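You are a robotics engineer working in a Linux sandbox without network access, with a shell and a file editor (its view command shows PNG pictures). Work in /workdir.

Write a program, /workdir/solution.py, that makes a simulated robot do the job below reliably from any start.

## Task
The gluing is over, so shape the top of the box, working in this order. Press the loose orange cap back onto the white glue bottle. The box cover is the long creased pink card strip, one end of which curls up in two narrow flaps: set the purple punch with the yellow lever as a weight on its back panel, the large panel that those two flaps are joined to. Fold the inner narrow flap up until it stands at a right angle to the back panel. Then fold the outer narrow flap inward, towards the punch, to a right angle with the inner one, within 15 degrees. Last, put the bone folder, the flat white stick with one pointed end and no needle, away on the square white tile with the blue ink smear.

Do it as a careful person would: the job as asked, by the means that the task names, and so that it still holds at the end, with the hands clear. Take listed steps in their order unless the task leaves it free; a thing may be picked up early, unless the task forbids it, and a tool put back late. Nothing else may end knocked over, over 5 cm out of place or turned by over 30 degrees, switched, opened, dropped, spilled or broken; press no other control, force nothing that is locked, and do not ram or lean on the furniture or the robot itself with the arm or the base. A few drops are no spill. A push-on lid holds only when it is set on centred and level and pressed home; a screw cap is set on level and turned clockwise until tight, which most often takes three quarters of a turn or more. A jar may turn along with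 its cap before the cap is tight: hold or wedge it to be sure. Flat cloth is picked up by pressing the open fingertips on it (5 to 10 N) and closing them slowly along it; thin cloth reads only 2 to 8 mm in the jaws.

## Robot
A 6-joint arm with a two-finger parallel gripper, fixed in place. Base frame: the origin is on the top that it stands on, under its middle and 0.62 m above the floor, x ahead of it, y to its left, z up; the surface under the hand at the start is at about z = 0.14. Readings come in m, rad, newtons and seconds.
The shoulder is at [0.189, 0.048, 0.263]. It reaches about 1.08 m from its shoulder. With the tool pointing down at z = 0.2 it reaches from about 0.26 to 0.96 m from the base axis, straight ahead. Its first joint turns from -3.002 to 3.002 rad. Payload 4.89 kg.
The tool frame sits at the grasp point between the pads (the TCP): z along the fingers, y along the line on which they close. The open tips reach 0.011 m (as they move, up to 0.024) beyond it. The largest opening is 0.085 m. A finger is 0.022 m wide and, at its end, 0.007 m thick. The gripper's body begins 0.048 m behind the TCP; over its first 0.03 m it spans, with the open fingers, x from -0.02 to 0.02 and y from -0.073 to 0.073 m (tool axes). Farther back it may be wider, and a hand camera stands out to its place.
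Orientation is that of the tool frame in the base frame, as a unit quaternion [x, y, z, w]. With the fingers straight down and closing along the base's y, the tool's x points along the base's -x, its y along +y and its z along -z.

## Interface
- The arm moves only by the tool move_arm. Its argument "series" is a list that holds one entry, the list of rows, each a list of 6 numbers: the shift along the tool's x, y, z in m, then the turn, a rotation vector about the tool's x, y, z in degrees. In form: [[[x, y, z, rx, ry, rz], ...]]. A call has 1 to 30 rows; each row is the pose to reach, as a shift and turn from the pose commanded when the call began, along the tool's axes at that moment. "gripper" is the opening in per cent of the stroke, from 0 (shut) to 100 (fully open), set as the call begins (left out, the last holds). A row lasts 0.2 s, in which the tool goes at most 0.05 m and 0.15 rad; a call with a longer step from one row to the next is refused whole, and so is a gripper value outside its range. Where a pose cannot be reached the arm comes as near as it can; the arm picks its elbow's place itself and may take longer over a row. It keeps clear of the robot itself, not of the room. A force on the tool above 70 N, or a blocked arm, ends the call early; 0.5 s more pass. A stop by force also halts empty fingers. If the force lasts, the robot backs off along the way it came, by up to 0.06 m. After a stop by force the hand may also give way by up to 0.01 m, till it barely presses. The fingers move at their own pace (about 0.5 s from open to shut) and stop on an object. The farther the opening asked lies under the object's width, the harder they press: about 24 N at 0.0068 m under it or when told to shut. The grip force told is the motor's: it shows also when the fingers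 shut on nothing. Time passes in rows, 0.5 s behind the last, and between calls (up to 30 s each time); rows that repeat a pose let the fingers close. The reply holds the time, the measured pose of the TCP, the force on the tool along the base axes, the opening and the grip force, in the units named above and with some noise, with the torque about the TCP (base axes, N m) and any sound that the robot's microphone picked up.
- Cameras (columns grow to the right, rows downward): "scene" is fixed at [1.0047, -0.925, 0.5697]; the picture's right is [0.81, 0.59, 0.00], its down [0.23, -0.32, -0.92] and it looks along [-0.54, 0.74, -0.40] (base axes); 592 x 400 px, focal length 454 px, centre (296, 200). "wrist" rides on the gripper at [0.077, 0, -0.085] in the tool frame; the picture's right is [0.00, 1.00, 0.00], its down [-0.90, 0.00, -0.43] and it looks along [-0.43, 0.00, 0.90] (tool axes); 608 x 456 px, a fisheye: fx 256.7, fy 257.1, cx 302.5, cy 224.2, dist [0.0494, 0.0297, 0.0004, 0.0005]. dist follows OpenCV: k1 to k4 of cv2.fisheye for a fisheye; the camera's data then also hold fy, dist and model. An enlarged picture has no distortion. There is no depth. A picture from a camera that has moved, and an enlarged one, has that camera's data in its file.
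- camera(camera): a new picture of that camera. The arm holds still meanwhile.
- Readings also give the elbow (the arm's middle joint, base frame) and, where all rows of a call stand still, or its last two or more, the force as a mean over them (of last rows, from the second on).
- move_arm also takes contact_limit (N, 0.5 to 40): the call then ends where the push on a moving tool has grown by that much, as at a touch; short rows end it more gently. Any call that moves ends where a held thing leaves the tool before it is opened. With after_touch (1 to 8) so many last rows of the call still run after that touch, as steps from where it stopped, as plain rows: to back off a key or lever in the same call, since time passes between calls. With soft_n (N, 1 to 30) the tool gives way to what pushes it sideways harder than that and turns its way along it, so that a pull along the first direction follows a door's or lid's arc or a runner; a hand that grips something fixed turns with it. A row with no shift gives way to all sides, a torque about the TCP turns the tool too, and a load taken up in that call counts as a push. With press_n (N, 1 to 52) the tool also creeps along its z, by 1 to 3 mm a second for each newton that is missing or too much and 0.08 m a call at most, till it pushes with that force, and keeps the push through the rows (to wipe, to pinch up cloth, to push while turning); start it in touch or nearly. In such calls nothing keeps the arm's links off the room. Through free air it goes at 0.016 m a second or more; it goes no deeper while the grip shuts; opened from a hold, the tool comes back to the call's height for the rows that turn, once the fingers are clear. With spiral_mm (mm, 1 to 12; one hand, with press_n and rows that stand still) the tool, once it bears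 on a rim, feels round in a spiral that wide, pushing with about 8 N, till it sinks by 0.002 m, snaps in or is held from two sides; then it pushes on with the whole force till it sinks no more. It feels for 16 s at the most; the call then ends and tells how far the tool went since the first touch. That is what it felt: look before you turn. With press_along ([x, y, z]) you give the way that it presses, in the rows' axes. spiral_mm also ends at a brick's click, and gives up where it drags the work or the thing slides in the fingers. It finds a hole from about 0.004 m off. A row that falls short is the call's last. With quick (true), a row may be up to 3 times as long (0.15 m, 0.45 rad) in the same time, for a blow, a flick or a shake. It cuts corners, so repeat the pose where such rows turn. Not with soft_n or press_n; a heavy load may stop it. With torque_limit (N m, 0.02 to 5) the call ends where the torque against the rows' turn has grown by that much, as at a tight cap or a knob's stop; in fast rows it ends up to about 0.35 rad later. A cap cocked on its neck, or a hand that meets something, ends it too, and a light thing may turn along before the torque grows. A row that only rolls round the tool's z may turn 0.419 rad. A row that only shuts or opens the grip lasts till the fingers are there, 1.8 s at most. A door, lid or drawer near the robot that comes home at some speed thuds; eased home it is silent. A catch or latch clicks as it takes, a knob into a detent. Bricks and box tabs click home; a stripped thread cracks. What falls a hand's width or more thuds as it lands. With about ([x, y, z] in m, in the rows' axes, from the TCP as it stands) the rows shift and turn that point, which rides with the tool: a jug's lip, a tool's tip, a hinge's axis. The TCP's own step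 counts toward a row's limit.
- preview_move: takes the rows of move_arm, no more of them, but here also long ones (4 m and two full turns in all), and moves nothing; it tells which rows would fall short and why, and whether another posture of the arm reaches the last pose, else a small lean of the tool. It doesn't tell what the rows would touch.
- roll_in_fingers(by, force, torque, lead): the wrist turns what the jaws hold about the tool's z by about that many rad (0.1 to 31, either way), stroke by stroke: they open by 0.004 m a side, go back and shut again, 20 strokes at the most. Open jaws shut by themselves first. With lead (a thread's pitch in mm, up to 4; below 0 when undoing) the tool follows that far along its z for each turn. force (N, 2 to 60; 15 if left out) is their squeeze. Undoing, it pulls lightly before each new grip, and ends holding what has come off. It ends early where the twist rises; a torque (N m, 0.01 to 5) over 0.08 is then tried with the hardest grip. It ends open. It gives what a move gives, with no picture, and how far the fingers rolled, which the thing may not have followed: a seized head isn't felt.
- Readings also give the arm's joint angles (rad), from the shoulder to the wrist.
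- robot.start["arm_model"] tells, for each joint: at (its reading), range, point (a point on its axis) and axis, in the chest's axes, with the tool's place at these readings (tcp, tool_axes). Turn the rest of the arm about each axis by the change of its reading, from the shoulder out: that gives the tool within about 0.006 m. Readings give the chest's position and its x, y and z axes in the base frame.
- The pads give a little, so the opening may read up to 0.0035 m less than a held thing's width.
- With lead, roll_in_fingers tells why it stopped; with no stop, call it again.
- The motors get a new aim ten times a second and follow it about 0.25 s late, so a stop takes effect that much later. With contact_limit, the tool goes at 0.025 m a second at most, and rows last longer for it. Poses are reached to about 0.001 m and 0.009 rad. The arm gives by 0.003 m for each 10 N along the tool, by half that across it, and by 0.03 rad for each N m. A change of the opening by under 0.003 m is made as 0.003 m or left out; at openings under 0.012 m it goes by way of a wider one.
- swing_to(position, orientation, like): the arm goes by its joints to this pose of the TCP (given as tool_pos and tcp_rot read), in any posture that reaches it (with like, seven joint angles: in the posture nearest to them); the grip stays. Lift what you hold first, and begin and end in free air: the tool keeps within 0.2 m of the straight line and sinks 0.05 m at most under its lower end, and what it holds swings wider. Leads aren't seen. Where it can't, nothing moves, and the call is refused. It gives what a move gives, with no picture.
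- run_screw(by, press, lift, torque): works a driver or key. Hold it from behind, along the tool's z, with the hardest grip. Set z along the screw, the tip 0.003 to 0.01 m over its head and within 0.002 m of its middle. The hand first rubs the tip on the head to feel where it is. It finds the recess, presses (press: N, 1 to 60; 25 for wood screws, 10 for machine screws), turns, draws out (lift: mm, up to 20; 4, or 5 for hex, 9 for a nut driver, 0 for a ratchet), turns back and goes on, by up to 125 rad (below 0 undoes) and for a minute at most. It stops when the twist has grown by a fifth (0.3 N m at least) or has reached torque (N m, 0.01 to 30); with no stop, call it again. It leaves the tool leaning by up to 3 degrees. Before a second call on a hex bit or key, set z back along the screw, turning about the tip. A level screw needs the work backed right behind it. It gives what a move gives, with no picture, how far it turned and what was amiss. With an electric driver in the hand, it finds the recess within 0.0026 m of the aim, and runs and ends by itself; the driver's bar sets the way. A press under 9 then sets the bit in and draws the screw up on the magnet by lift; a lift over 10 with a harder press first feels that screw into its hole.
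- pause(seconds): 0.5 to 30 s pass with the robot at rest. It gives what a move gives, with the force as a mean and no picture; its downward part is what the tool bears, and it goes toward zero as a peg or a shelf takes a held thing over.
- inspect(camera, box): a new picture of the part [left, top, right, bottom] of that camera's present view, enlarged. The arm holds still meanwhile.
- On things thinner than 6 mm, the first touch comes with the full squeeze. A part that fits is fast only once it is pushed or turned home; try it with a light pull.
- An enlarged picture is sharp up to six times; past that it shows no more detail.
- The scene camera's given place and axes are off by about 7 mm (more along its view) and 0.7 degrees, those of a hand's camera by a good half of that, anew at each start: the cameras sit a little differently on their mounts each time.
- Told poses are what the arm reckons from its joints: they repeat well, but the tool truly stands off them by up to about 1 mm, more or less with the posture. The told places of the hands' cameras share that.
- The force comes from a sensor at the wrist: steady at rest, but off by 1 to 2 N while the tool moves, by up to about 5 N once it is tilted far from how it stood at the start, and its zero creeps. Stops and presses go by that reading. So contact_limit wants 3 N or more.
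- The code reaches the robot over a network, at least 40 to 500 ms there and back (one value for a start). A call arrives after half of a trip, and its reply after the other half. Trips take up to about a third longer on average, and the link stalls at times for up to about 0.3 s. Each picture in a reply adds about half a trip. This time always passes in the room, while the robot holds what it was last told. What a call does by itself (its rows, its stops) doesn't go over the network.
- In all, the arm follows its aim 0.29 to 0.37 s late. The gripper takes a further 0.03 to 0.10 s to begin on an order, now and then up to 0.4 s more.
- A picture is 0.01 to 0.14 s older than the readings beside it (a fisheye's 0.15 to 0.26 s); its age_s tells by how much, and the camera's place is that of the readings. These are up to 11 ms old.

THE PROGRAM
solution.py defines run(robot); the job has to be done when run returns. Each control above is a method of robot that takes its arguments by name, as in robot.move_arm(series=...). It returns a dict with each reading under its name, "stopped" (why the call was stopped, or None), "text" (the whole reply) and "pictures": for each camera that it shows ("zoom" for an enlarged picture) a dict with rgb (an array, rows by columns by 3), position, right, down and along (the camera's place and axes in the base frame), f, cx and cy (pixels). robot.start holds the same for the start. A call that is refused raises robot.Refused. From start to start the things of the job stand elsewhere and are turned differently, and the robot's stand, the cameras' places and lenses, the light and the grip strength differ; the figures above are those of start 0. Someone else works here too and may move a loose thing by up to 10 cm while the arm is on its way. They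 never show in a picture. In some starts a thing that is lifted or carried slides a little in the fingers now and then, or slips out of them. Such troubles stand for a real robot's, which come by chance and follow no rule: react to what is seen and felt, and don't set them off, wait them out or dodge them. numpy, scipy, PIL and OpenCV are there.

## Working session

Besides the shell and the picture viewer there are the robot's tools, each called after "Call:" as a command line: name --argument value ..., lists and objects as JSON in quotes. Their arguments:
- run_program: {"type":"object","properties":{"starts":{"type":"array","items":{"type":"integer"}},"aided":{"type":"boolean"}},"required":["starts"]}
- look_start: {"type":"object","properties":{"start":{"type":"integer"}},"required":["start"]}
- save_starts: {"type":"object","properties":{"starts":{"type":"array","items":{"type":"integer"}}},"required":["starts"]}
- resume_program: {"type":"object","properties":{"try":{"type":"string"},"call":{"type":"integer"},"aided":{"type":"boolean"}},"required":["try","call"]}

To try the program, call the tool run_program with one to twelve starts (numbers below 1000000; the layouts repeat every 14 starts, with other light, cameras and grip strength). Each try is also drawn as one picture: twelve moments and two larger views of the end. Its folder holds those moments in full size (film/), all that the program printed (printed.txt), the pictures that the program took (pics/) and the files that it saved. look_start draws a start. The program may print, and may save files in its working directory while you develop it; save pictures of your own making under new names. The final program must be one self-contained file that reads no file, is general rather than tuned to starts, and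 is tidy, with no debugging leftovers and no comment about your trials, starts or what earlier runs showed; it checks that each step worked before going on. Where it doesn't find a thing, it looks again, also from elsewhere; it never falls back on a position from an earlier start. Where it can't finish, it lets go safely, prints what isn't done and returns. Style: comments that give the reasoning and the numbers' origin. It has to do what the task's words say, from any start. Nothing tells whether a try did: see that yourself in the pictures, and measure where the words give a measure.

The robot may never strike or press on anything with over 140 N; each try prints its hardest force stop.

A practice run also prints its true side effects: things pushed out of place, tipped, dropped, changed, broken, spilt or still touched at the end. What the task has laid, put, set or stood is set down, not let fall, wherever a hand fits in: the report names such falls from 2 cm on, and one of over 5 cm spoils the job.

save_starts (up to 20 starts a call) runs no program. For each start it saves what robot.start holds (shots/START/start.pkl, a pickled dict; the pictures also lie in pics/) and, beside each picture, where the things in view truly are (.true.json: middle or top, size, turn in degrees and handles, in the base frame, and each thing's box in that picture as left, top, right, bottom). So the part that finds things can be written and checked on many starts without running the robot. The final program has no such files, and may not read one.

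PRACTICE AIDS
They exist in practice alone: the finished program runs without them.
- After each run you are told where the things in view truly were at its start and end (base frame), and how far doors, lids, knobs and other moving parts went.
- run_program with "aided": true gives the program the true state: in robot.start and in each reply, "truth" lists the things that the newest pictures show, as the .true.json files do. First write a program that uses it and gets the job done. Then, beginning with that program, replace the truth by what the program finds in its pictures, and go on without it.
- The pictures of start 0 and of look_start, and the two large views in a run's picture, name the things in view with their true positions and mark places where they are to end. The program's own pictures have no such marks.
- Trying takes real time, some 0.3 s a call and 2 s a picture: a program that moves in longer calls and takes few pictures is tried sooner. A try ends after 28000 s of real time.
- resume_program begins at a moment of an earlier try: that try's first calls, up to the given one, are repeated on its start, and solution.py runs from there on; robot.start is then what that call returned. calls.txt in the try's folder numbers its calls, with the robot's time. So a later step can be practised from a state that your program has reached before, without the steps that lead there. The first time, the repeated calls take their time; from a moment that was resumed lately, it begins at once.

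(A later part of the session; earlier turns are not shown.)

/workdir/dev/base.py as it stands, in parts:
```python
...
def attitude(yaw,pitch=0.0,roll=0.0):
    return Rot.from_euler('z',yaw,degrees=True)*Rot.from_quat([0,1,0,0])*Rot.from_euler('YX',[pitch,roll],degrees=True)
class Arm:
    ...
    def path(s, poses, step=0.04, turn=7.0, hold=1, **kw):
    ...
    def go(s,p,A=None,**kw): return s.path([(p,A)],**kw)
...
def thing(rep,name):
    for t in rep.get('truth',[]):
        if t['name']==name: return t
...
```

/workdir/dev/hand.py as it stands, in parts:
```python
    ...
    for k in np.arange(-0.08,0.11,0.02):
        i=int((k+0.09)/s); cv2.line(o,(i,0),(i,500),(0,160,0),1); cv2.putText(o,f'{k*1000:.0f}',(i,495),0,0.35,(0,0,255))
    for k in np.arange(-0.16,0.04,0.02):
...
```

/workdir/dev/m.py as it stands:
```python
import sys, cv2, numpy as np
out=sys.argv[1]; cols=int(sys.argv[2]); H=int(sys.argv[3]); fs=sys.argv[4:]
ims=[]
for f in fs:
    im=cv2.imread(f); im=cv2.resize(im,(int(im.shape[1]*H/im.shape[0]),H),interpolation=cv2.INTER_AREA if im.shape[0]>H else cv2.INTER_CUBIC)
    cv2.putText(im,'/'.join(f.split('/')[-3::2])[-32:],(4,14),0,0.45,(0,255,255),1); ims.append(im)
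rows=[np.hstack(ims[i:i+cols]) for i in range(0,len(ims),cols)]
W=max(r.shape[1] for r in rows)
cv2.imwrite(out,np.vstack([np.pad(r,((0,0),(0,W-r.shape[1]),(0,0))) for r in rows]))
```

View /workdir/dev/a.png

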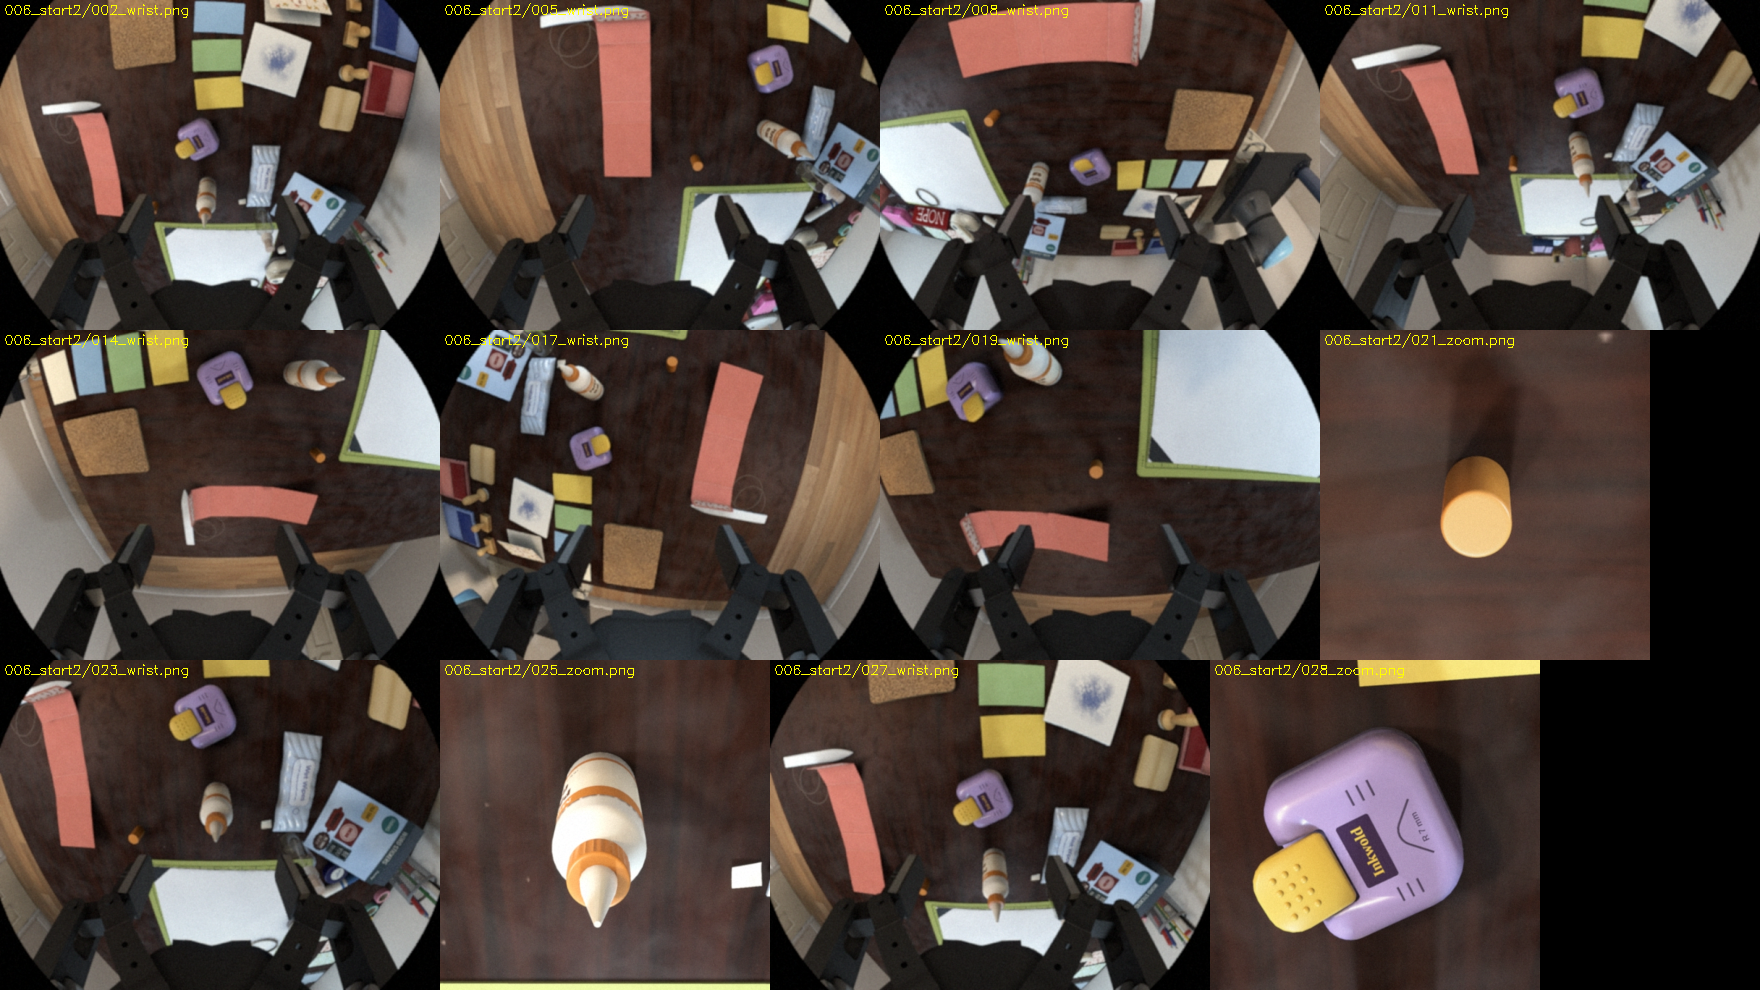

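```bash
cd /workdir; cat > dev/cal.py <<'E'
import pickle, glob, numpy as np, cv2, time, itertools, sys
from scipy.spatial.transform import Rotation as Rot
from scipy.optimize import least_squares
sys.path.insert(0,'dev')
def tip_reach(w): return 0.024-0.057+np.sqrt(0.057**2-(w/2-0.0063)**2)
def hand_parts(w):
    h,e=w/2,tip_reach(w); parts=[]
    def prism(x,yz): parts.append(np.array([[sx,y,z] for sx in x for y,z in yz]))
    elbow=(0.062+0.12*h+0.0,-0.062-0.6*h)
    for s in(-1,1):
        prism((-0.011,0.011),[(s*h,e),(s*(h+0.007),e),(s*(h+0.013),e-0.007),(s*(h+0.013),e-0.04),(s*h,e-0.04)])
        prism((-0.02,0.02),[(s*h,e-0.038),(s*(h+0.031),e-0.04),(s*(0.062+0.25*h),-0.06-0.4*h),(s*(0.06+0.2*h),-0.072-0.5*h),(s*0.005,-0.09)])
    prism((-0.02,0.02),[(-0.022,-0.048),(0.022,-0.048),(-0.042,-0.08),(0.042,-0.08)])
    return parts
class Pic:
    def __init__(s,d,tool,mount=np.zeros(6)):
        s.d=d; s.rgb=d['rgb']; s.tool=tool; s.A0=np.array([d['right'],d['down'],d['along']]).T; s.set(mount)
    def set(s,m): s.p=s.d['position']+s.A0@m[:3]; s.A=s.A0@Rot.from_rotvec(m[3:]).as_matrix()
    def project(s,P):
        c=(np.asarray(P)-s.p)@s.A; d=s.d
        if 'dist' not in d: return np.stack([d['cx']+d['f']*c[...,0]/c[...,2],d['cy']+d['f']*c[...,1]/c[...,2]],-1)
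        r=np.hypot(c[...,0],c[...,1])+1e-12; th=np.arctan2(r,c[...,2]); k=d['dist']; t2=th*th
        g=th*(1+t2*(k[0]+t2*(k[1]+t2*(k[2]+t2*k[3]))))/r
        return np.stack([d['cx']+d['f']*g*c[...,0],d['cy']+d['fy']*g*c[...,1]],-1)
    def clear(s):
        h,w=s.rgb.shape[:2]; m=np.ones((h,w),np.uint8); d=s.d
        if 'dist' in d:
            v,u=np.mgrid[:h,:w]; m[np.hypot(u-d['cx'],v-d['cy'])>1.13*d['f']]=0
        R=Rot.from_quat(s.tool['tcp_rot']); hand=np.zeros((h,w),np.uint8)
        for P in hand_parts(s.tool['gripper_width']):
            cv2.fillConvexPoly(hand,cv2.convexHull(s.project(R.apply(P)+s.tool['tool_pos']).astype(np.int32)),1)
        s.hand=hand
        return m&(1-cv2.dilate(hand,np.ones((25,25),np.uint8)))
def ortho(p,G,img):
    uv=p.project(G).astype(np.float32); return cv2.remap(img,uv[...,0],uv[...,1],cv2.INTER_LINEAR)
def calibrate(pics,z=0.143,verbose=False):
    xs=np.arange(0.25,1.1,0.001); ys=np.arange(-0.72,0.12,0.001)
    G=np.stack(np.broadcast_arrays(xs[:,None],ys[None],z),-1)
    sift=cv2.SIFT_create(contrastThreshold=0.02); F=[]
    for p in pics:
        g=cv2.cvtColor(p.rgb,cv2.COLOR_RGB2GRAY); o=ortho(p,G,g); m=ortho(p,G,p.clear())
        m[np.linalg.norm(G-p.p,axis=-1)>2*(p.p[2]-z)]=0
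        k,de=sift.detectAndCompute(o,cv2.erode(m,np.ones((9,9),np.uint8)))
        k=[q for q in k]; W=np.array([[xs[0]+q.pt[1]*0.001,ys[0]+q.pt[0]*0.001,z] for q in k]); sz=np.array([q.size for q in k])
        ok=sz<14
        r=(W-p.p)@p.A; F.append((W[ok],(r/np.linalg.norm(r,axis=1)[:,None])[ok],de[ok]))
    I,J,A,B=[],[],[],[]
    for i,j in itertools.combinations(range(len(pics)),2):
        D=np.sqrt(np.maximum(0,(F[i][2]**2).sum(1)[:,None]+(F[j][2]**2).sum(1)[None]-2*F[i][2]@F[j][2].T))
        D[np.linalg.norm(F[i][0][:,None]-F[j][0][None],axis=-1)>0.035]=500
        o=np.argsort(D,1)[:,:2]; n=np.arange(len(D)); ok=(D[n,o[:,0]]<0.7*D[n,o[:,1]])&(D[n,o[:,0]]<220)
        I+=[i]*ok.sum(); J+=[j]*ok.sum(); A.append(F[i][1][ok]); B.append(F[j][1][o[ok,0]])
    I,J,A,B=np.array(I),np.array(J),np.vstack(A),np.vstack(B)
    A0=np.array([p.A0 for p in pics]); P0=np.array([p.d['position'] for p in pics])
    def geo(m):
        Ax=A0@Rot.from_rotvec(m[3:6]).as_matrix(); P=P0+A0@m[:3]
        a=np.einsum('nij,nj->ni',Ax[I],A); b=np.einsum('nij,nj->ni',Ax[J],B); n=np.cross(a,b); nn=np.linalg.norm(n,axis=1); d=P[J]-P[I]
        t=(np.cross(d,b)*n).sum(1)/nn**2
        return (d*n).sum(1)/nn, P[I,2]+t*a[:,2], nn
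    def res(m): return np.r_[geo(m)[0]/0.0005,m[:3]/0.004,m[3:6]/0.007]
    m=np.zeros(6)
    for sc in(5,1): m=least_squares(res,m,loss='cauchy',f_scale=sc,x_scale=0.005).x
    e,h,nn=geo(m); ok=(abs(e)<0.001)&(nn>0.3)
    if verbose: print(len(e),ok.sum(),'mad %.2f'%(np.median(abs(e))*1e3),np.round(m[:3]*1e3,1),np.round(np.degrees(m[3:]),2),np.round(np.percentile(h[ok],[10,25,50,75]),4))
    return m
if __name__=='__main__':
    for s in range(12):
        log=pickle.load(open(f'runs/006_start{s}/log.pkl','rb'))
        for tags in (('survey',),('survey','near','start')):
            pics=[Pic(l['pic'],l['tool']) for l in log if l['tag'].startswith(tags) and 'dist' in l['pic']]
            t=time.time(); print(s,len(pics),end=' '); m=calibrate(pics,verbose=True)
        if s==2:
            ims=[]
            for p in pics[1:4]:
                p.set(m); c=p.clear(); im=p.rgb[:,:,::-1].copy(); im=np.clip(im*1.6,0,255).astype('uint8')
                cv2.drawContours(im,cv2.findContours(p.hand,0,1)[0],-1,(0,255,0),1); cv2.drawContours(im,cv2.findContours(c,1,1)[0],-1,(0,0,255),1); ims.append(im)
            cv2.imwrite('dev/a.png',np.hstack(ims))
    print(time.time()-t)
E
python3 dev/cal.py
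```

```text
0 6 922 533 mad 0.33 [3.1 1.5 5.9] [ 0.1  -0.32 -0.03] [0.1427 0.1451 0.1457 0.1483]
0 10 1983 966 mad 0.47 [2.8 1.4 6. ] [ 0.09 -0.28 -0.04] [0.1403 0.1449 0.1456 0.1543]
1 6 1315 800 mad 0.39 [ 2.1 -1.2 -7.3] [ 0.44 -0.29 -0.17] [0.1432 0.1449 0.1455 0.1471]
1 10 2894 1643 mad 0.39 [ 2.  -1.4 -7. ] [ 0.42 -0.28 -0.18] [0.1409 0.1447 0.1455 0.1478]
2 6 355 184 mad 0.53 [ 3.3 -2.2 -2.7] [-0.24  0.16  0.03] [0.1396 0.1437 0.158  0.1694]
2 10 1117 461 mad 0.49 [ 3.  -1.6 -3.2] [-0.17  0.2  -0.01] [0.14   0.1439 0.1582 0.1701]
3 6 1336 769 mad 0.38 [ 4.2  0.1 -9.4] [-0.11 -0.24  0.12] [0.1413 0.1449 0.1456 0.1485]
3 10 3907 1939 mad 0.41 [ 4.  -0.1 -9.3] [-0.14 -0.19  0.07] [0.142  0.1451 0.1457 0.1487]
4 6 1161 608 mad 0.37 [-3.4  4.3 -8.5] [ 0.24  0.13 -0.  ] [0.1403 0.1446 0.146  0.1528]
4 10 2936 1384 mad 0.42 [-3.4  4.3 -8.6] [ 0.23  0.14 -0.01] [0.1401 0.1445 0.1461 0.1488]
5 6 1129 561 mad 0.47 [1.9 0.  5.4] [ 0.2  -0.24 -0.48] [0.1401 0.1446 0.1464 0.1534]
5 10 2564 1065 mad 0.56 [1.9 0.3 5.1] [ 0.22 -0.25 -0.47] [0.1402 0.1448 0.1466 0.159 ]
6 6 837 372 mad 0.53 [ 0.6  2.5 -1.5] [ 0.15  0.24 -0.3 ] [0.1411 0.1454 0.1478 0.1609]
6 10 2077 764 mad 0.51 [ 0.5  2.4 -1.4] [ 0.15  0.25 -0.29] [0.1409 0.1452 0.1478 0.1621]
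7 6 499 262 mad 0.45 [-0.5  0.8 -5.1] [ 0.16 -0.24 -0.11] [0.1401 0.144  0.1464 0.1605]
7 10 1097 490 mad 0.49 [-0.4  1.  -5.2] [ 0.2  -0.25 -0.11] [0.1399 0.1432 0.1475 0.1611]
8 6 1191 782 mad 0.28 [-1.1 -0.1 -0.1] [0.32 0.24 0.44] [0.14   0.1443 0.1449 0.1461]
8 10 2065 1200 mad 0.33 [-1.2 -0.4  0.1] [0.29 0.24 0.44] [0.1397 0.1441 0.1449 0.1463]
9 6 682 359 mad 0.45 [0.4 1.7 0.4] [ 0.04 -0.18 -0.37] [0.1397 0.1435 0.1453 0.1586]
9 10 1630 774 mad 0.48 [0.2 1.8 0.5] [ 0.06 -0.13 -0.39] [0.1398 0.1438 0.1455 0.1595]
10 6 1658 844 mad 0.41 [-0.9  2.4 -6.1] [ 0.19  0.22 -0.4 ] [0.1404 0.1448 0.1455 0.1478]
10 10 3728 1814 mad 0.48 [-1.1  2.5 -6. ] [ 0.21  0.28 -0.49] [0.1406 0.1446 0.1453 0.1475]
11 6 1076 677 mad 0.28 [-1.4 -1.6  1.3] [-0.01  0.23 -0.3 ] [0.141  0.1459 0.1465 0.1474]
11 10 2482 1297 mad 0.33 [-1.6 -2.1  1.4] [-0.07  0.26 -0.32] [0.1406 0.1454 0.1462 0.1472]
3.6096808910369873
```

View /workdir/dev/a.png

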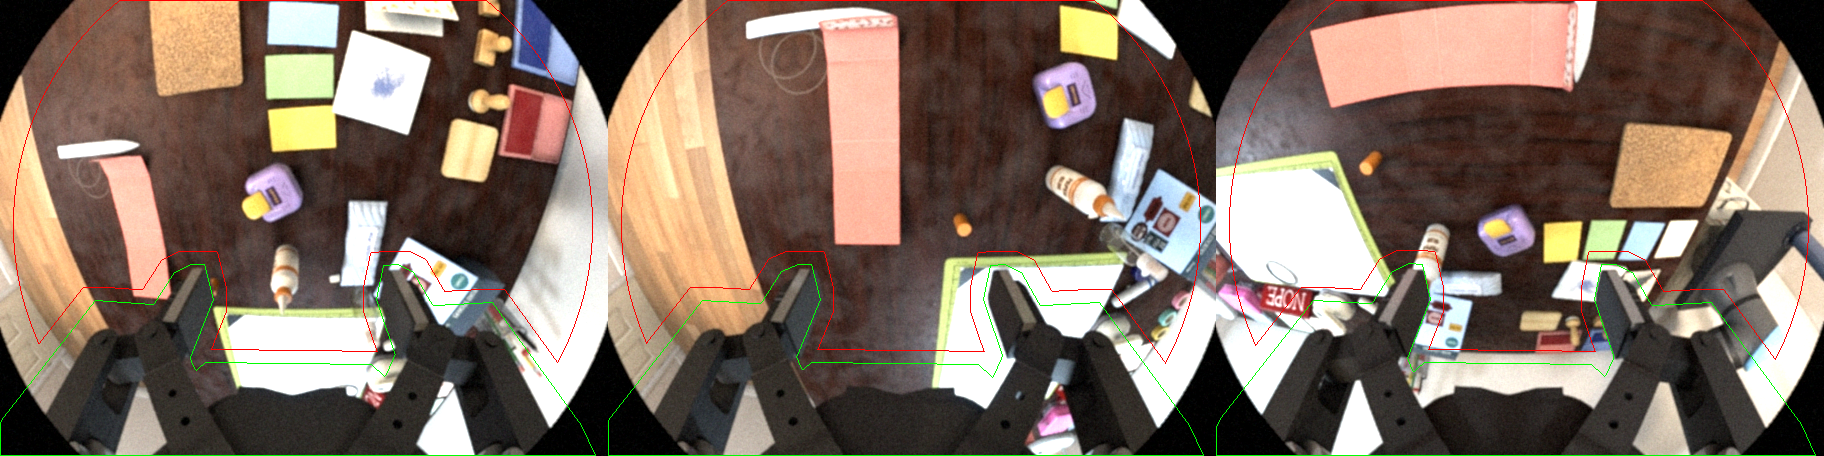

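```bash
cd /workdir; cat > dev/col.py <<'E'
from cal import *
import collections
S=collections.defaultdict(list); M={}
for s in range(12):
    log=pickle.load(open(f'runs/006_start{s}/log.pkl','rb'))
    pics=[Pic(l['pic'],l['tool']) for l in log[1:]]
    m=M[s]=calibrate([p for p in pics if 'dist' in p.d]); T=log[-1]['truth']; dx=T['box cover back panel']['top'][0]-0.65
    for p in pics:
        p.set(m); c=p.clear(); hsv=cv2.cvtColor(cv2.GaussianBlur(p.rgb,(3,3),0).astype('f')/255,cv2.COLOR_RGB2HSV)
        def add(n,P,rad=0):
            P=np.array(P,float); d=p.p-P; d[2]=0; P=P+rad*d/np.linalg.norm(d)
            u,v=np.round(p.project(P)).astype(int)
            if 0<=u<c.shape[1] and 0<=v<c.shape[0] and c[v,u]: h=hsv[v,u].copy(); h[0]=(h[0]+60)%360-60; S[n+('' if 'dist' in p.d else ' z')].append(h)
        C=lambda n:np.array(T[n]['centre'])
        add('card',T['box cover back panel']['top']); add('card front',[0.8+dx,-0.47,0.165])
        add('cap top',C('glue bottle cap')+[0,0,0.015]); add('cap side',C('glue bottle cap'),0.0085)
        b=C('glue bottle'); add('collar',[b[0],b[1],0.241],0.011); add('shoulder',[b[0],b[1],0.225],0.016); add('nozzle',[b[0],b[1],0.255],0.005)
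        y=np.radians(T['corner punch']['yaw']); add('punch',C('corner punch')+[0.025*np.cos(y),0.025*np.sin(y),0.013]); add('punch side',C('corner punch')+[0,0,0.002],0.034)
        if 'corner punch lever' in T: add('lever',C('corner punch lever')+[0,0,0.004])
        add('folder',C('bone folder')+[0,0,0.003]); add('smear',C('ink mixing tile')+[0,0,0.003]); add('tile',C('ink mixing tile')+[0.04,0,0.003])
        add('cork',[0.41+dx,-0.335,0.146]); add('floor',[0.65,-1.3,-0.62]); add('yellowcard',[0.547+dx,-0.196,0.14]);add('cream',[0.343+dx,-0.2,0.14]);add('bluecard',[0.411+dx,-0.2,0.14])
        for P in([0.54,-0.34],[0.86,-0.5],[0.77,-0.39],[0.82,-0.32],[0.5,-0.6]): add('table',[P[0]+dx,P[1],0.14])
pickle.dump(M,open('dev/mounts6.pkl','wb'))
for n in sorted(S):
    a=np.percentile(S[n],[3,50,97],axis=0); print(f'{n:14s}{len(S[n]):4d} H',np.round(a[:,0]),'S',np.round(a[:,1],2),'V',np.round(a[:,2],2))
E
python3 dev/col.py; python3 dev/m.py dev/a.png 9 200 $(for s in 0 1 3 4 5 6 7 8 9; do ls runs/006_start$s/pics/*zoom.png | head -1; done) $(for s in 0 1 3 4 5 6 7 8 9; do ls runs/006_start$s/pics/*zoom.png | head -2 | tail -1; done) $(for s in 0 1 3 4 5 6 7 8 9; do ls runs/006_start$s/pics/*zoom.png | tail -1; done)
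```

```text
bluecard        37 H [200. 208. 212.] S [0.21 0.28 0.32] V [0.68 0.83 1.  ]
cap side        89 H [25. 27. 31.] S [0.7  0.79 0.87] V [0.21 0.33 0.54]
cap side z      16 H [26. 28. 29.] S [0.64 0.68 0.78] V [0.45 0.53 0.69]
cap top         89 H [24. 28. 32.] S [0.37 0.61 0.68] V [0.66 0.8  0.99]
cap top z       14 H [35. 42. 59.] S [0.24 0.38 0.48] V [0.93 1.   1.  ]
card            96 H [ 5.  7. 10.] S [0.39 0.45 0.48] V [0.73 0.85 1.  ]
card front      79 H [ 5.  8. 10.] S [0.42 0.46 0.49] V [0.69 0.81 1.  ]
card z           1 H [13. 13. 13.] S [0.33 0.33 0.33] V [1. 1. 1.]
collar          95 H [23. 26. 30.] S [0.36 0.69 0.76] V [0.37 0.52 0.82]
collar z        12 H [22. 25. 29.] S [0.57 0.65 0.66] V [0.44 0.74 0.88]
cork            60 H [27. 29. 34.] S [0.43 0.46 0.49] V [0.5 0.6 0.8]
cream           28 H [ 0. 44. 69.] S [0.   0.13 0.18] V [0.83 0.98 1.  ]
floor           96 H [ -1.   9. 210.] S [0.03 0.26 0.45] V [0.21 0.33 0.91]
folder          77 H [ -5. 196. 235.] S [0.   0.04 0.09] V [0.8  0.96 1.  ]
lever          107 H [41. 43. 48.] S [0.49 0.61 0.66] V [0.66 0.8  0.97]
lever z         13 H [42. 45. 54.] S [0.51 0.59 0.63] V [0.82 0.95 1.  ]
nozzle          88 H [ 16.  34. 223.] S [0.02 0.14 0.21] V [0.42 0.65 0.9 ]
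nozzle z        12 H [28. 32. 55.] S [0.07 0.15 0.22] V [0.59 0.88 1.  ]
punch          107 H [250. 259. 272.] S [0.19 0.26 0.28] V [0.6  0.73 0.92]
punch side     108 H [-47. 266. 293.] S [0.16 0.25 0.64] V [0.17 0.46 0.9 ]
punch side z    15 H [-54. 274. 296.] S [0.2  0.22 0.64] V [0.19 0.56 0.87]
punch z         13 H [251. 259. 276.] S [0.2  0.25 0.27] V [0.74 0.88 0.99]
shoulder        98 H [ 12.  37. 212.] S [0.02 0.11 0.17] V [0.56 0.77 0.99]
shoulder z      12 H [  6.  38. 100.] S [0.   0.07 0.12] V [0.65 0.99 1.  ]
smear           59 H [220. 226. 231.] S [0.21 0.29 0.35] V [0.38 0.57 0.73]
table          408 H [-11.  12.  20.] S [0.08 0.29 0.48] V [0.14 0.21 0.39]
table z         30 H [ 4. 12. 19.] S [0.18 0.29 0.34] V [0.26 0.36 0.46]
tile            72 H [-23.  90. 237.] S [0.   0.03 0.08] V [0.59 0.81 1.  ]
yellowcard     104 H [45. 47. 55.] S [0.5  0.56 0.59] V [0.68 0.83 1.  ]
```

View /workdir/dev/a.png

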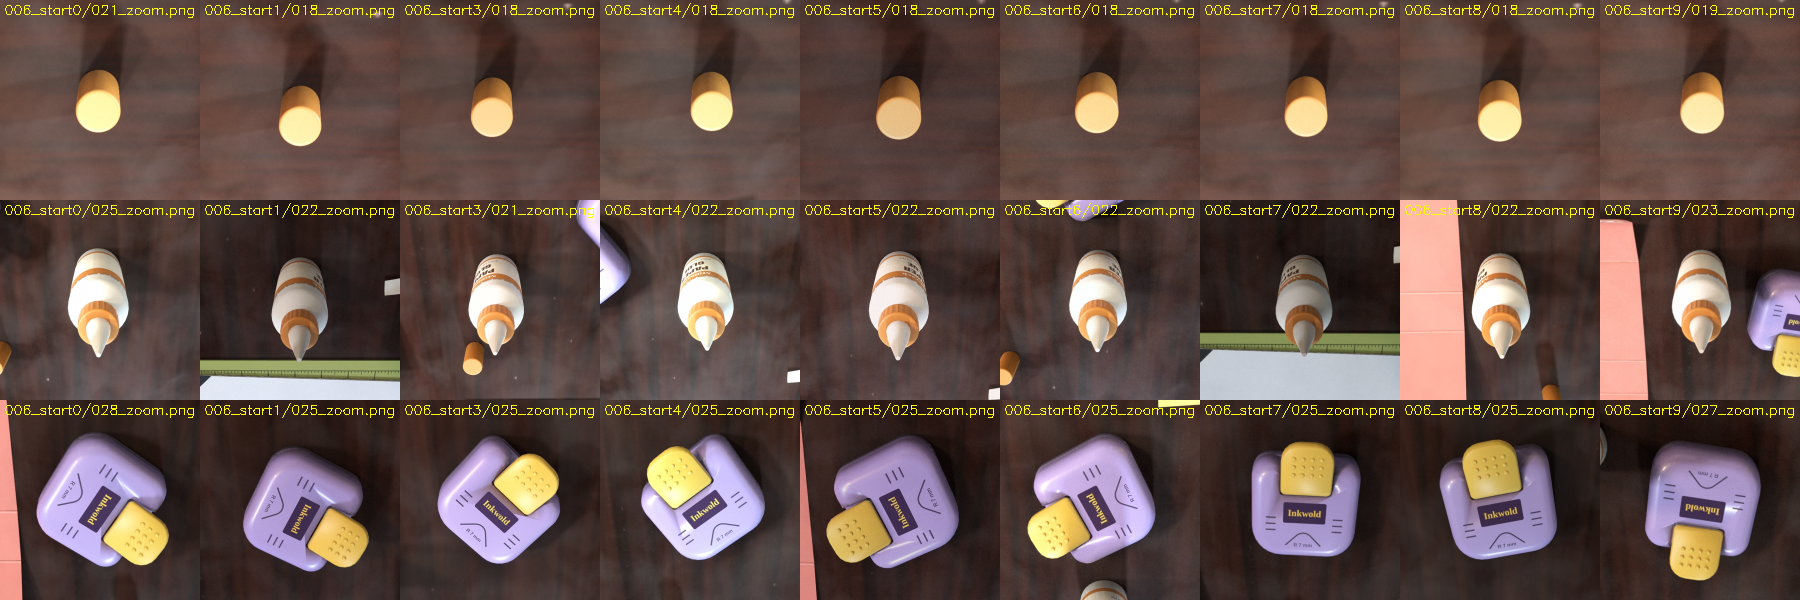

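```bash
cd /workdir; cat > dev/shape.py <<'E'
from cal import *
import json
M=pickle.load(open('dev/mounts6.pkl','rb'))
def grid(p,O,U,V,ur,vr,s,step=0.01,gain=1.2):
    u,v=np.meshgrid(np.arange(*ur,s),np.arange(vr[1],vr[0],-s)); G=np.array(O)+u[...,None]*np.array(U)+v[...,None]*np.array(V)
    o=np.clip(ortho(p,G,p.rgb[:,:,::-1].copy())*gain,0,255).astype('uint8')
    for k in np.arange(-0.2,0.2,step):
        i=int(round((k-ur[0])/s)); cv2.line(o,(i,0),(i,2000),(0,200,0),1); cv2.putText(o,f'{k*1000:.0f}',(i,o.shape[0]-3),0,0.33,(255,255,0))
        i=int(round((vr[1]-k)/s)); cv2.line(o,(0,i),(2000,i),(0,200,0),1); cv2.putText(o,f'{k*1000:.0f}',(0,i),0,0.33,(255,255,0))
    return o
def load(f,m=np.zeros(6)):
    d={k:(np.array(v) if isinstance(v,list) else v) for k,v in json.load(open(f+'.json')).items()}; d['rgb']=cv2.imread(f+'.png')[:,:,::-1].copy(); return Pic(d,None,m)
p=load('runs/002_start0/pics/012_zoom'); a=grid(p,[0.727,-0.264,0.14],p.d['right'],[0,0,1],(-0.04,0.04),(-0.015,0.145),0.00025)
y=np.radians(-34); p=load('runs/002_start0/pics/007_zoom',M[0])
b=grid(p,[0.685,-0.376,0.171],[np.cos(y),np.sin(y),0],[-np.sin(y),np.cos(y),0],(-0.05,0.05),(-0.05,0.055),0.00025)
p=load('runs/002_start0/pics/013_zoom'); c=grid(p,[0.685,-0.376,0.14],[-np.sin(y),np.cos(y),0],[0,0,1],(-0.05,0.05),(-0.005,0.05),0.00025)
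log=pickle.load(open('runs/006_start0/log.pkl','rb')); p=Pic(log[2]['pic'],None,M[0]); y=np.radians(-177)
p=load('runs/005_start0/pics/096_wrist',M[0])
d=grid(p,[0.707,-0.532,0.144],[-np.sin(y),np.cos(y),0],[np.cos(y),np.sin(y),0],(-0.03,0.03),(-0.096,0.096),0.0003)
p=Pic(log[2]['pic'],None,M[0]); 
p=load('runs/002_start0/pics/014_zoom'); t=np.radians(78.9); e=grid(p,[0.5715,-0.47,0.1535],[0,1,0],[-np.cos(t),0,np.sin(t)],(-0.06,0.06),(-0.01,0.04),0.00025)
col=np.vstack([b,c]); H=max(x.shape[0] for x in(a,col,d))
cv2.imwrite('dev/a.png',np.hstack([np.pad(x,((0,H-x.shape[0]),(0,4),(0,0))) for x in(a,col,d,e)]))
E
python3 dev/shape.py
```

```text
(no output)
```

View /workdir/dev/a.png

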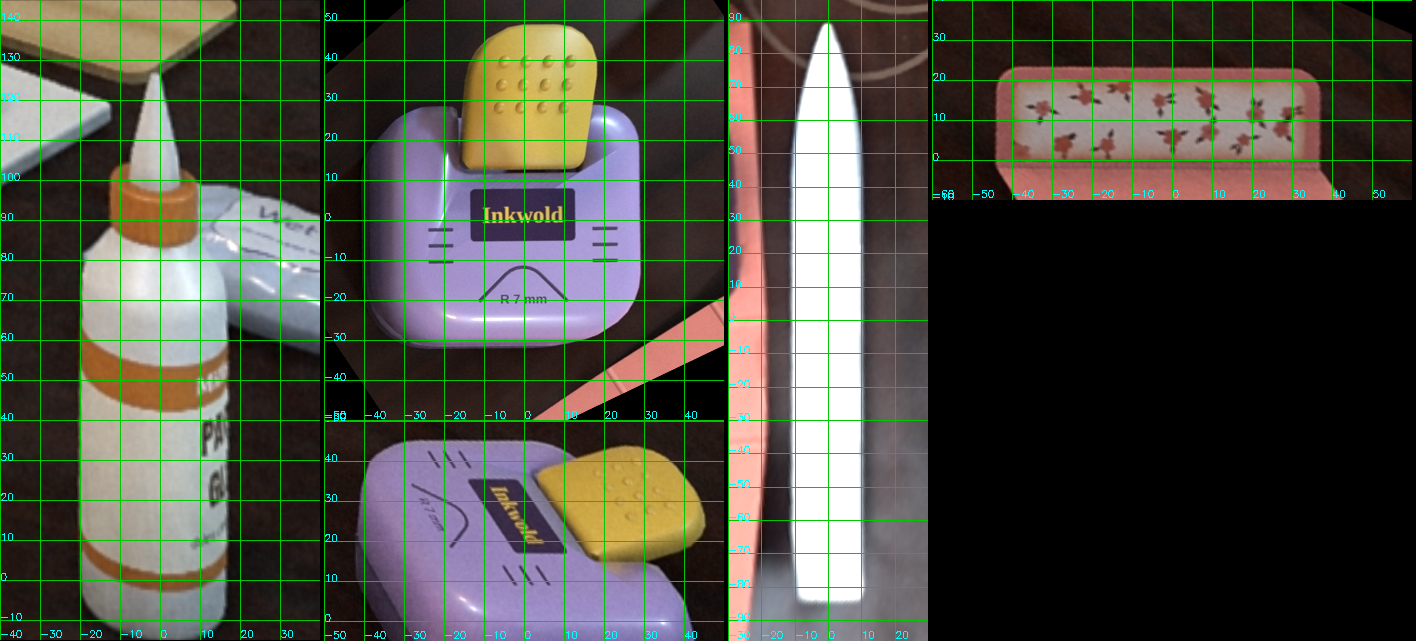

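```bash
cd /workdir; cat > dev/fold.py <<'E'
def run(robot):
    a=Arm(robot); log=[]
    def note(tag):
        r=robot.camera(camera='wrist'); log.append(dict(tag=tag,pic=r['pictures']['wrist'],truth={t['name']:t for t in r['truth']},tool={k:a.last[k] for k in('tool_pos','tcp_rot','gripper_width')})); robot.camera(camera='scene')
    def short(tag,r): 
        x=thing(r,'box top flap'); print(tag,x['now'],thing(r,'flowered closing flap')['now'],x['pivot'][0],end=' | ')
    H=np.array([0.604,-0.471,0.1405]); A=(0,-12)
    off=attitude(*A).apply([-0.011,0,0.0235])
    def arc(t,r=0.030): t=np.radians(t); return H+r*np.array([-np.cos(t),0,np.sin(t)])-off
    a.go(H+[-0.06,0,0.07]-off,A,gripper=0)
    robot.camera(camera='scene')
    zc=0.0135+DZ; xc=np.sqrt(0.035**2-0.0135**2)-DZ*0.2; r1=np.hypot(zc,xc); t1=np.degrees(np.arctan2(zc,xc))
    a.go(arc(t1,r1)+[-0.012,0,0.02]); a.go(arc(t1,r1)+[-0.012,0,0]); a.go(arc(t1,r1)+[-0.001,0,0],step=0.003)
    for t in (30,38,46,54): short(f'p{t}',a.path([(arc(t-4,r1),A),(arc(t,r1),A)],step=0.003))
    a.go(arc(54,r1)+[-0.012,0,0]); a.go(arc(35))
    for t in (50,60,70,80,91): short(f'q{t}',a.path([(arc(t-5),A),(arc(t),A)],step=0.003))
    a.go(arc(91)+[-0.015,0,0]); a.go(arc(91)+[-0.015,0,0.05]); print()
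    def looks(tag):
        for p,B in [((0.615,-0.49,0.235),(90,-10)),((0.615,-0.47,0.24),(45,0)),((0.63,-0.47,0.24),(0,0))]:
            a.go(p,B,hold=2); note(tag)
    looks('inner')
    A=(0,0); off=attitude(*A).apply([0,0,0.0235]); C=H+[0,0,0.035]
    def arc2(b,r=0.025): b=np.radians(b); return C+r*np.array([np.sin(b),0,np.cos(b)])-off
    a.go(arc2(50)+[0,0,0.02],A)
    for b in (50,58,66,74,82,90): short(f'r{b}',a.path([(arc2(b-4),A),(arc2(b),A)],step=0.003))
    short('up',a.go(arc2(90)+[0,0,0.04]))
    looks('outer')
    pickle.dump(log,open('log.pkl','wb'))
E
(cat dev/base.py; echo "DZ=0.002"; cat dev/fold.py) > solution.py
```

```text
(no output)
```

Call:
resume_program --try "runs/003_start0" --call 41 --aided true

```text
start 0: the program ran to its end; ended at 146 s after 44 calls; force stops 0; side effects: none; picture: runs/007_start0/film.png
truly, at the start (base frame, m): glue bottle middle [0.727, -0.264, 0.206], turned 100.0 degrees; corner punch middle [0.685, -0.376, 0.155], turned -34.0 degrees; box cover back panel top [0.65, -0.47, 0.141], turned 90.0 degrees; box top flap middle [0.588, -0.47, 0.147], turned to 21.9 degrees (shut 90.0, open 0.0); flowered closing flap middle [0.569, -0.47, 0.166], turned to 57.0 degrees (shut 90.0, open 0.0); bone folder middle [0.707, -0.532, 0.143], turned -177.0 degrees; ink mixing tile middle [0.547, -0.067, 0.144], turned -98.0 degrees; cork piercing mat middle [0.41, -0.335, 0.143], turned 2.0 degrees; gift card blank middle [0.343, -0.2, 0.14], turned 2.0 degrees; gift card blank middle [0.411, -0.196, 0.14], turned -3.0 degrees; gift card blank middle [0.479, -0.2, 0.14], turned 1.0 degrees
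truly, at the end (base frame, m): glue bottle middle [0.727, -0.265, 0.206], turned 100.0 degrees; corner punch middle [0.661, -0.47, 0.156], turned -90.0 degrees; box cover back panel top [0.651, -0.471, 0.141], turned 90.0 degrees; box top flap middle [0.605, -0.471, 0.158], turned to 90.6 degrees (shut 90.0, open 0.0); flowered closing flap middle [0.618, -0.471, 0.175], turned to 92.5 degrees (shut 90.0, open 0.0); bone folder middle [0.707, -0.532, 0.143], turned -177.0 degrees; ink mixing tile middle [0.547, -0.067, 0.144], turned -98.0 degrees; corner punch lever middle [0.688, -0.47, 0.175], turned to -0.0 degrees (shut 0.0, open 30.0); box cover middle [0.651, -0.471, 0.14], turned 90.0 degrees; box bottom flap middle [0.714, -0.471, 0.142], turned to 4.8 degrees (shut 90.0, open 0.0); box front flap middle [0.776, -0.471, 0.156], turned to 11.7 degrees (shut 90.0, open 0.0); glue bottle cap middle [0.727, -0.265, 0.262], turned 0.0 degrees; cork piercing mat middle [0.41, -0.335, 0.143], turned 2.0 degrees; gift card blank middle [0.547, -0.196, 0.14], turned 4.0 degrees; gift card blank middle [0.479, -0.2, 0.14], turned 1.0 degrees; gift card blank middle [0.411, -0.196, 0.14], turned -3.0 degrees
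truly, parts that move: box top flap turns from 90 (shut) to 0 (open) degrees: 21.9 at the start, 21.6 to 90.6 on the way, 90.6 at the end; flowered closing flap turns from 90 (shut) to 0 (open) degrees: 57 at the start, 57 to 92.5 on the way, 92.5 at the end; corner punch lever turns from 0 (shut) to 30 (open) degrees: -0 at the start, -0 to -0 on the way, -0 at the end; box bottom flap turns from 90 (shut) to 0 (open) degrees: 5.4 at the start, 4.8 to 5.4 on the way, 4.8 at the end; box front flap turns from 90 (shut) to 0 (open) degrees: 11.9 at the start, 11.7 to 11.9 on the way, 11.7 at the end
p30 28.6 57.0 0.605 | p38 35.1 57.0 0.605 | p46 43.5 57.0 0.605 | p54 51.7 57.0 0.605 | q50 54.1 57.0 0.605 | q60 60.5 57.0 0.605 | q70 70.5 57.0 0.605 | q80 78.7 57.0 0.605 | q91 89.8 57.0 0.605 | 
r50 89.8 57.0 0.605 | r58 89.8 59.8 0.605 | r66 90.1 64.5 0.605 | r74 90.5 75.9 0.605 | r82 90.5 82.2 0.605 | r90 90.6 92.5 0.605 | up 90.6 92.5 0.605 |
```

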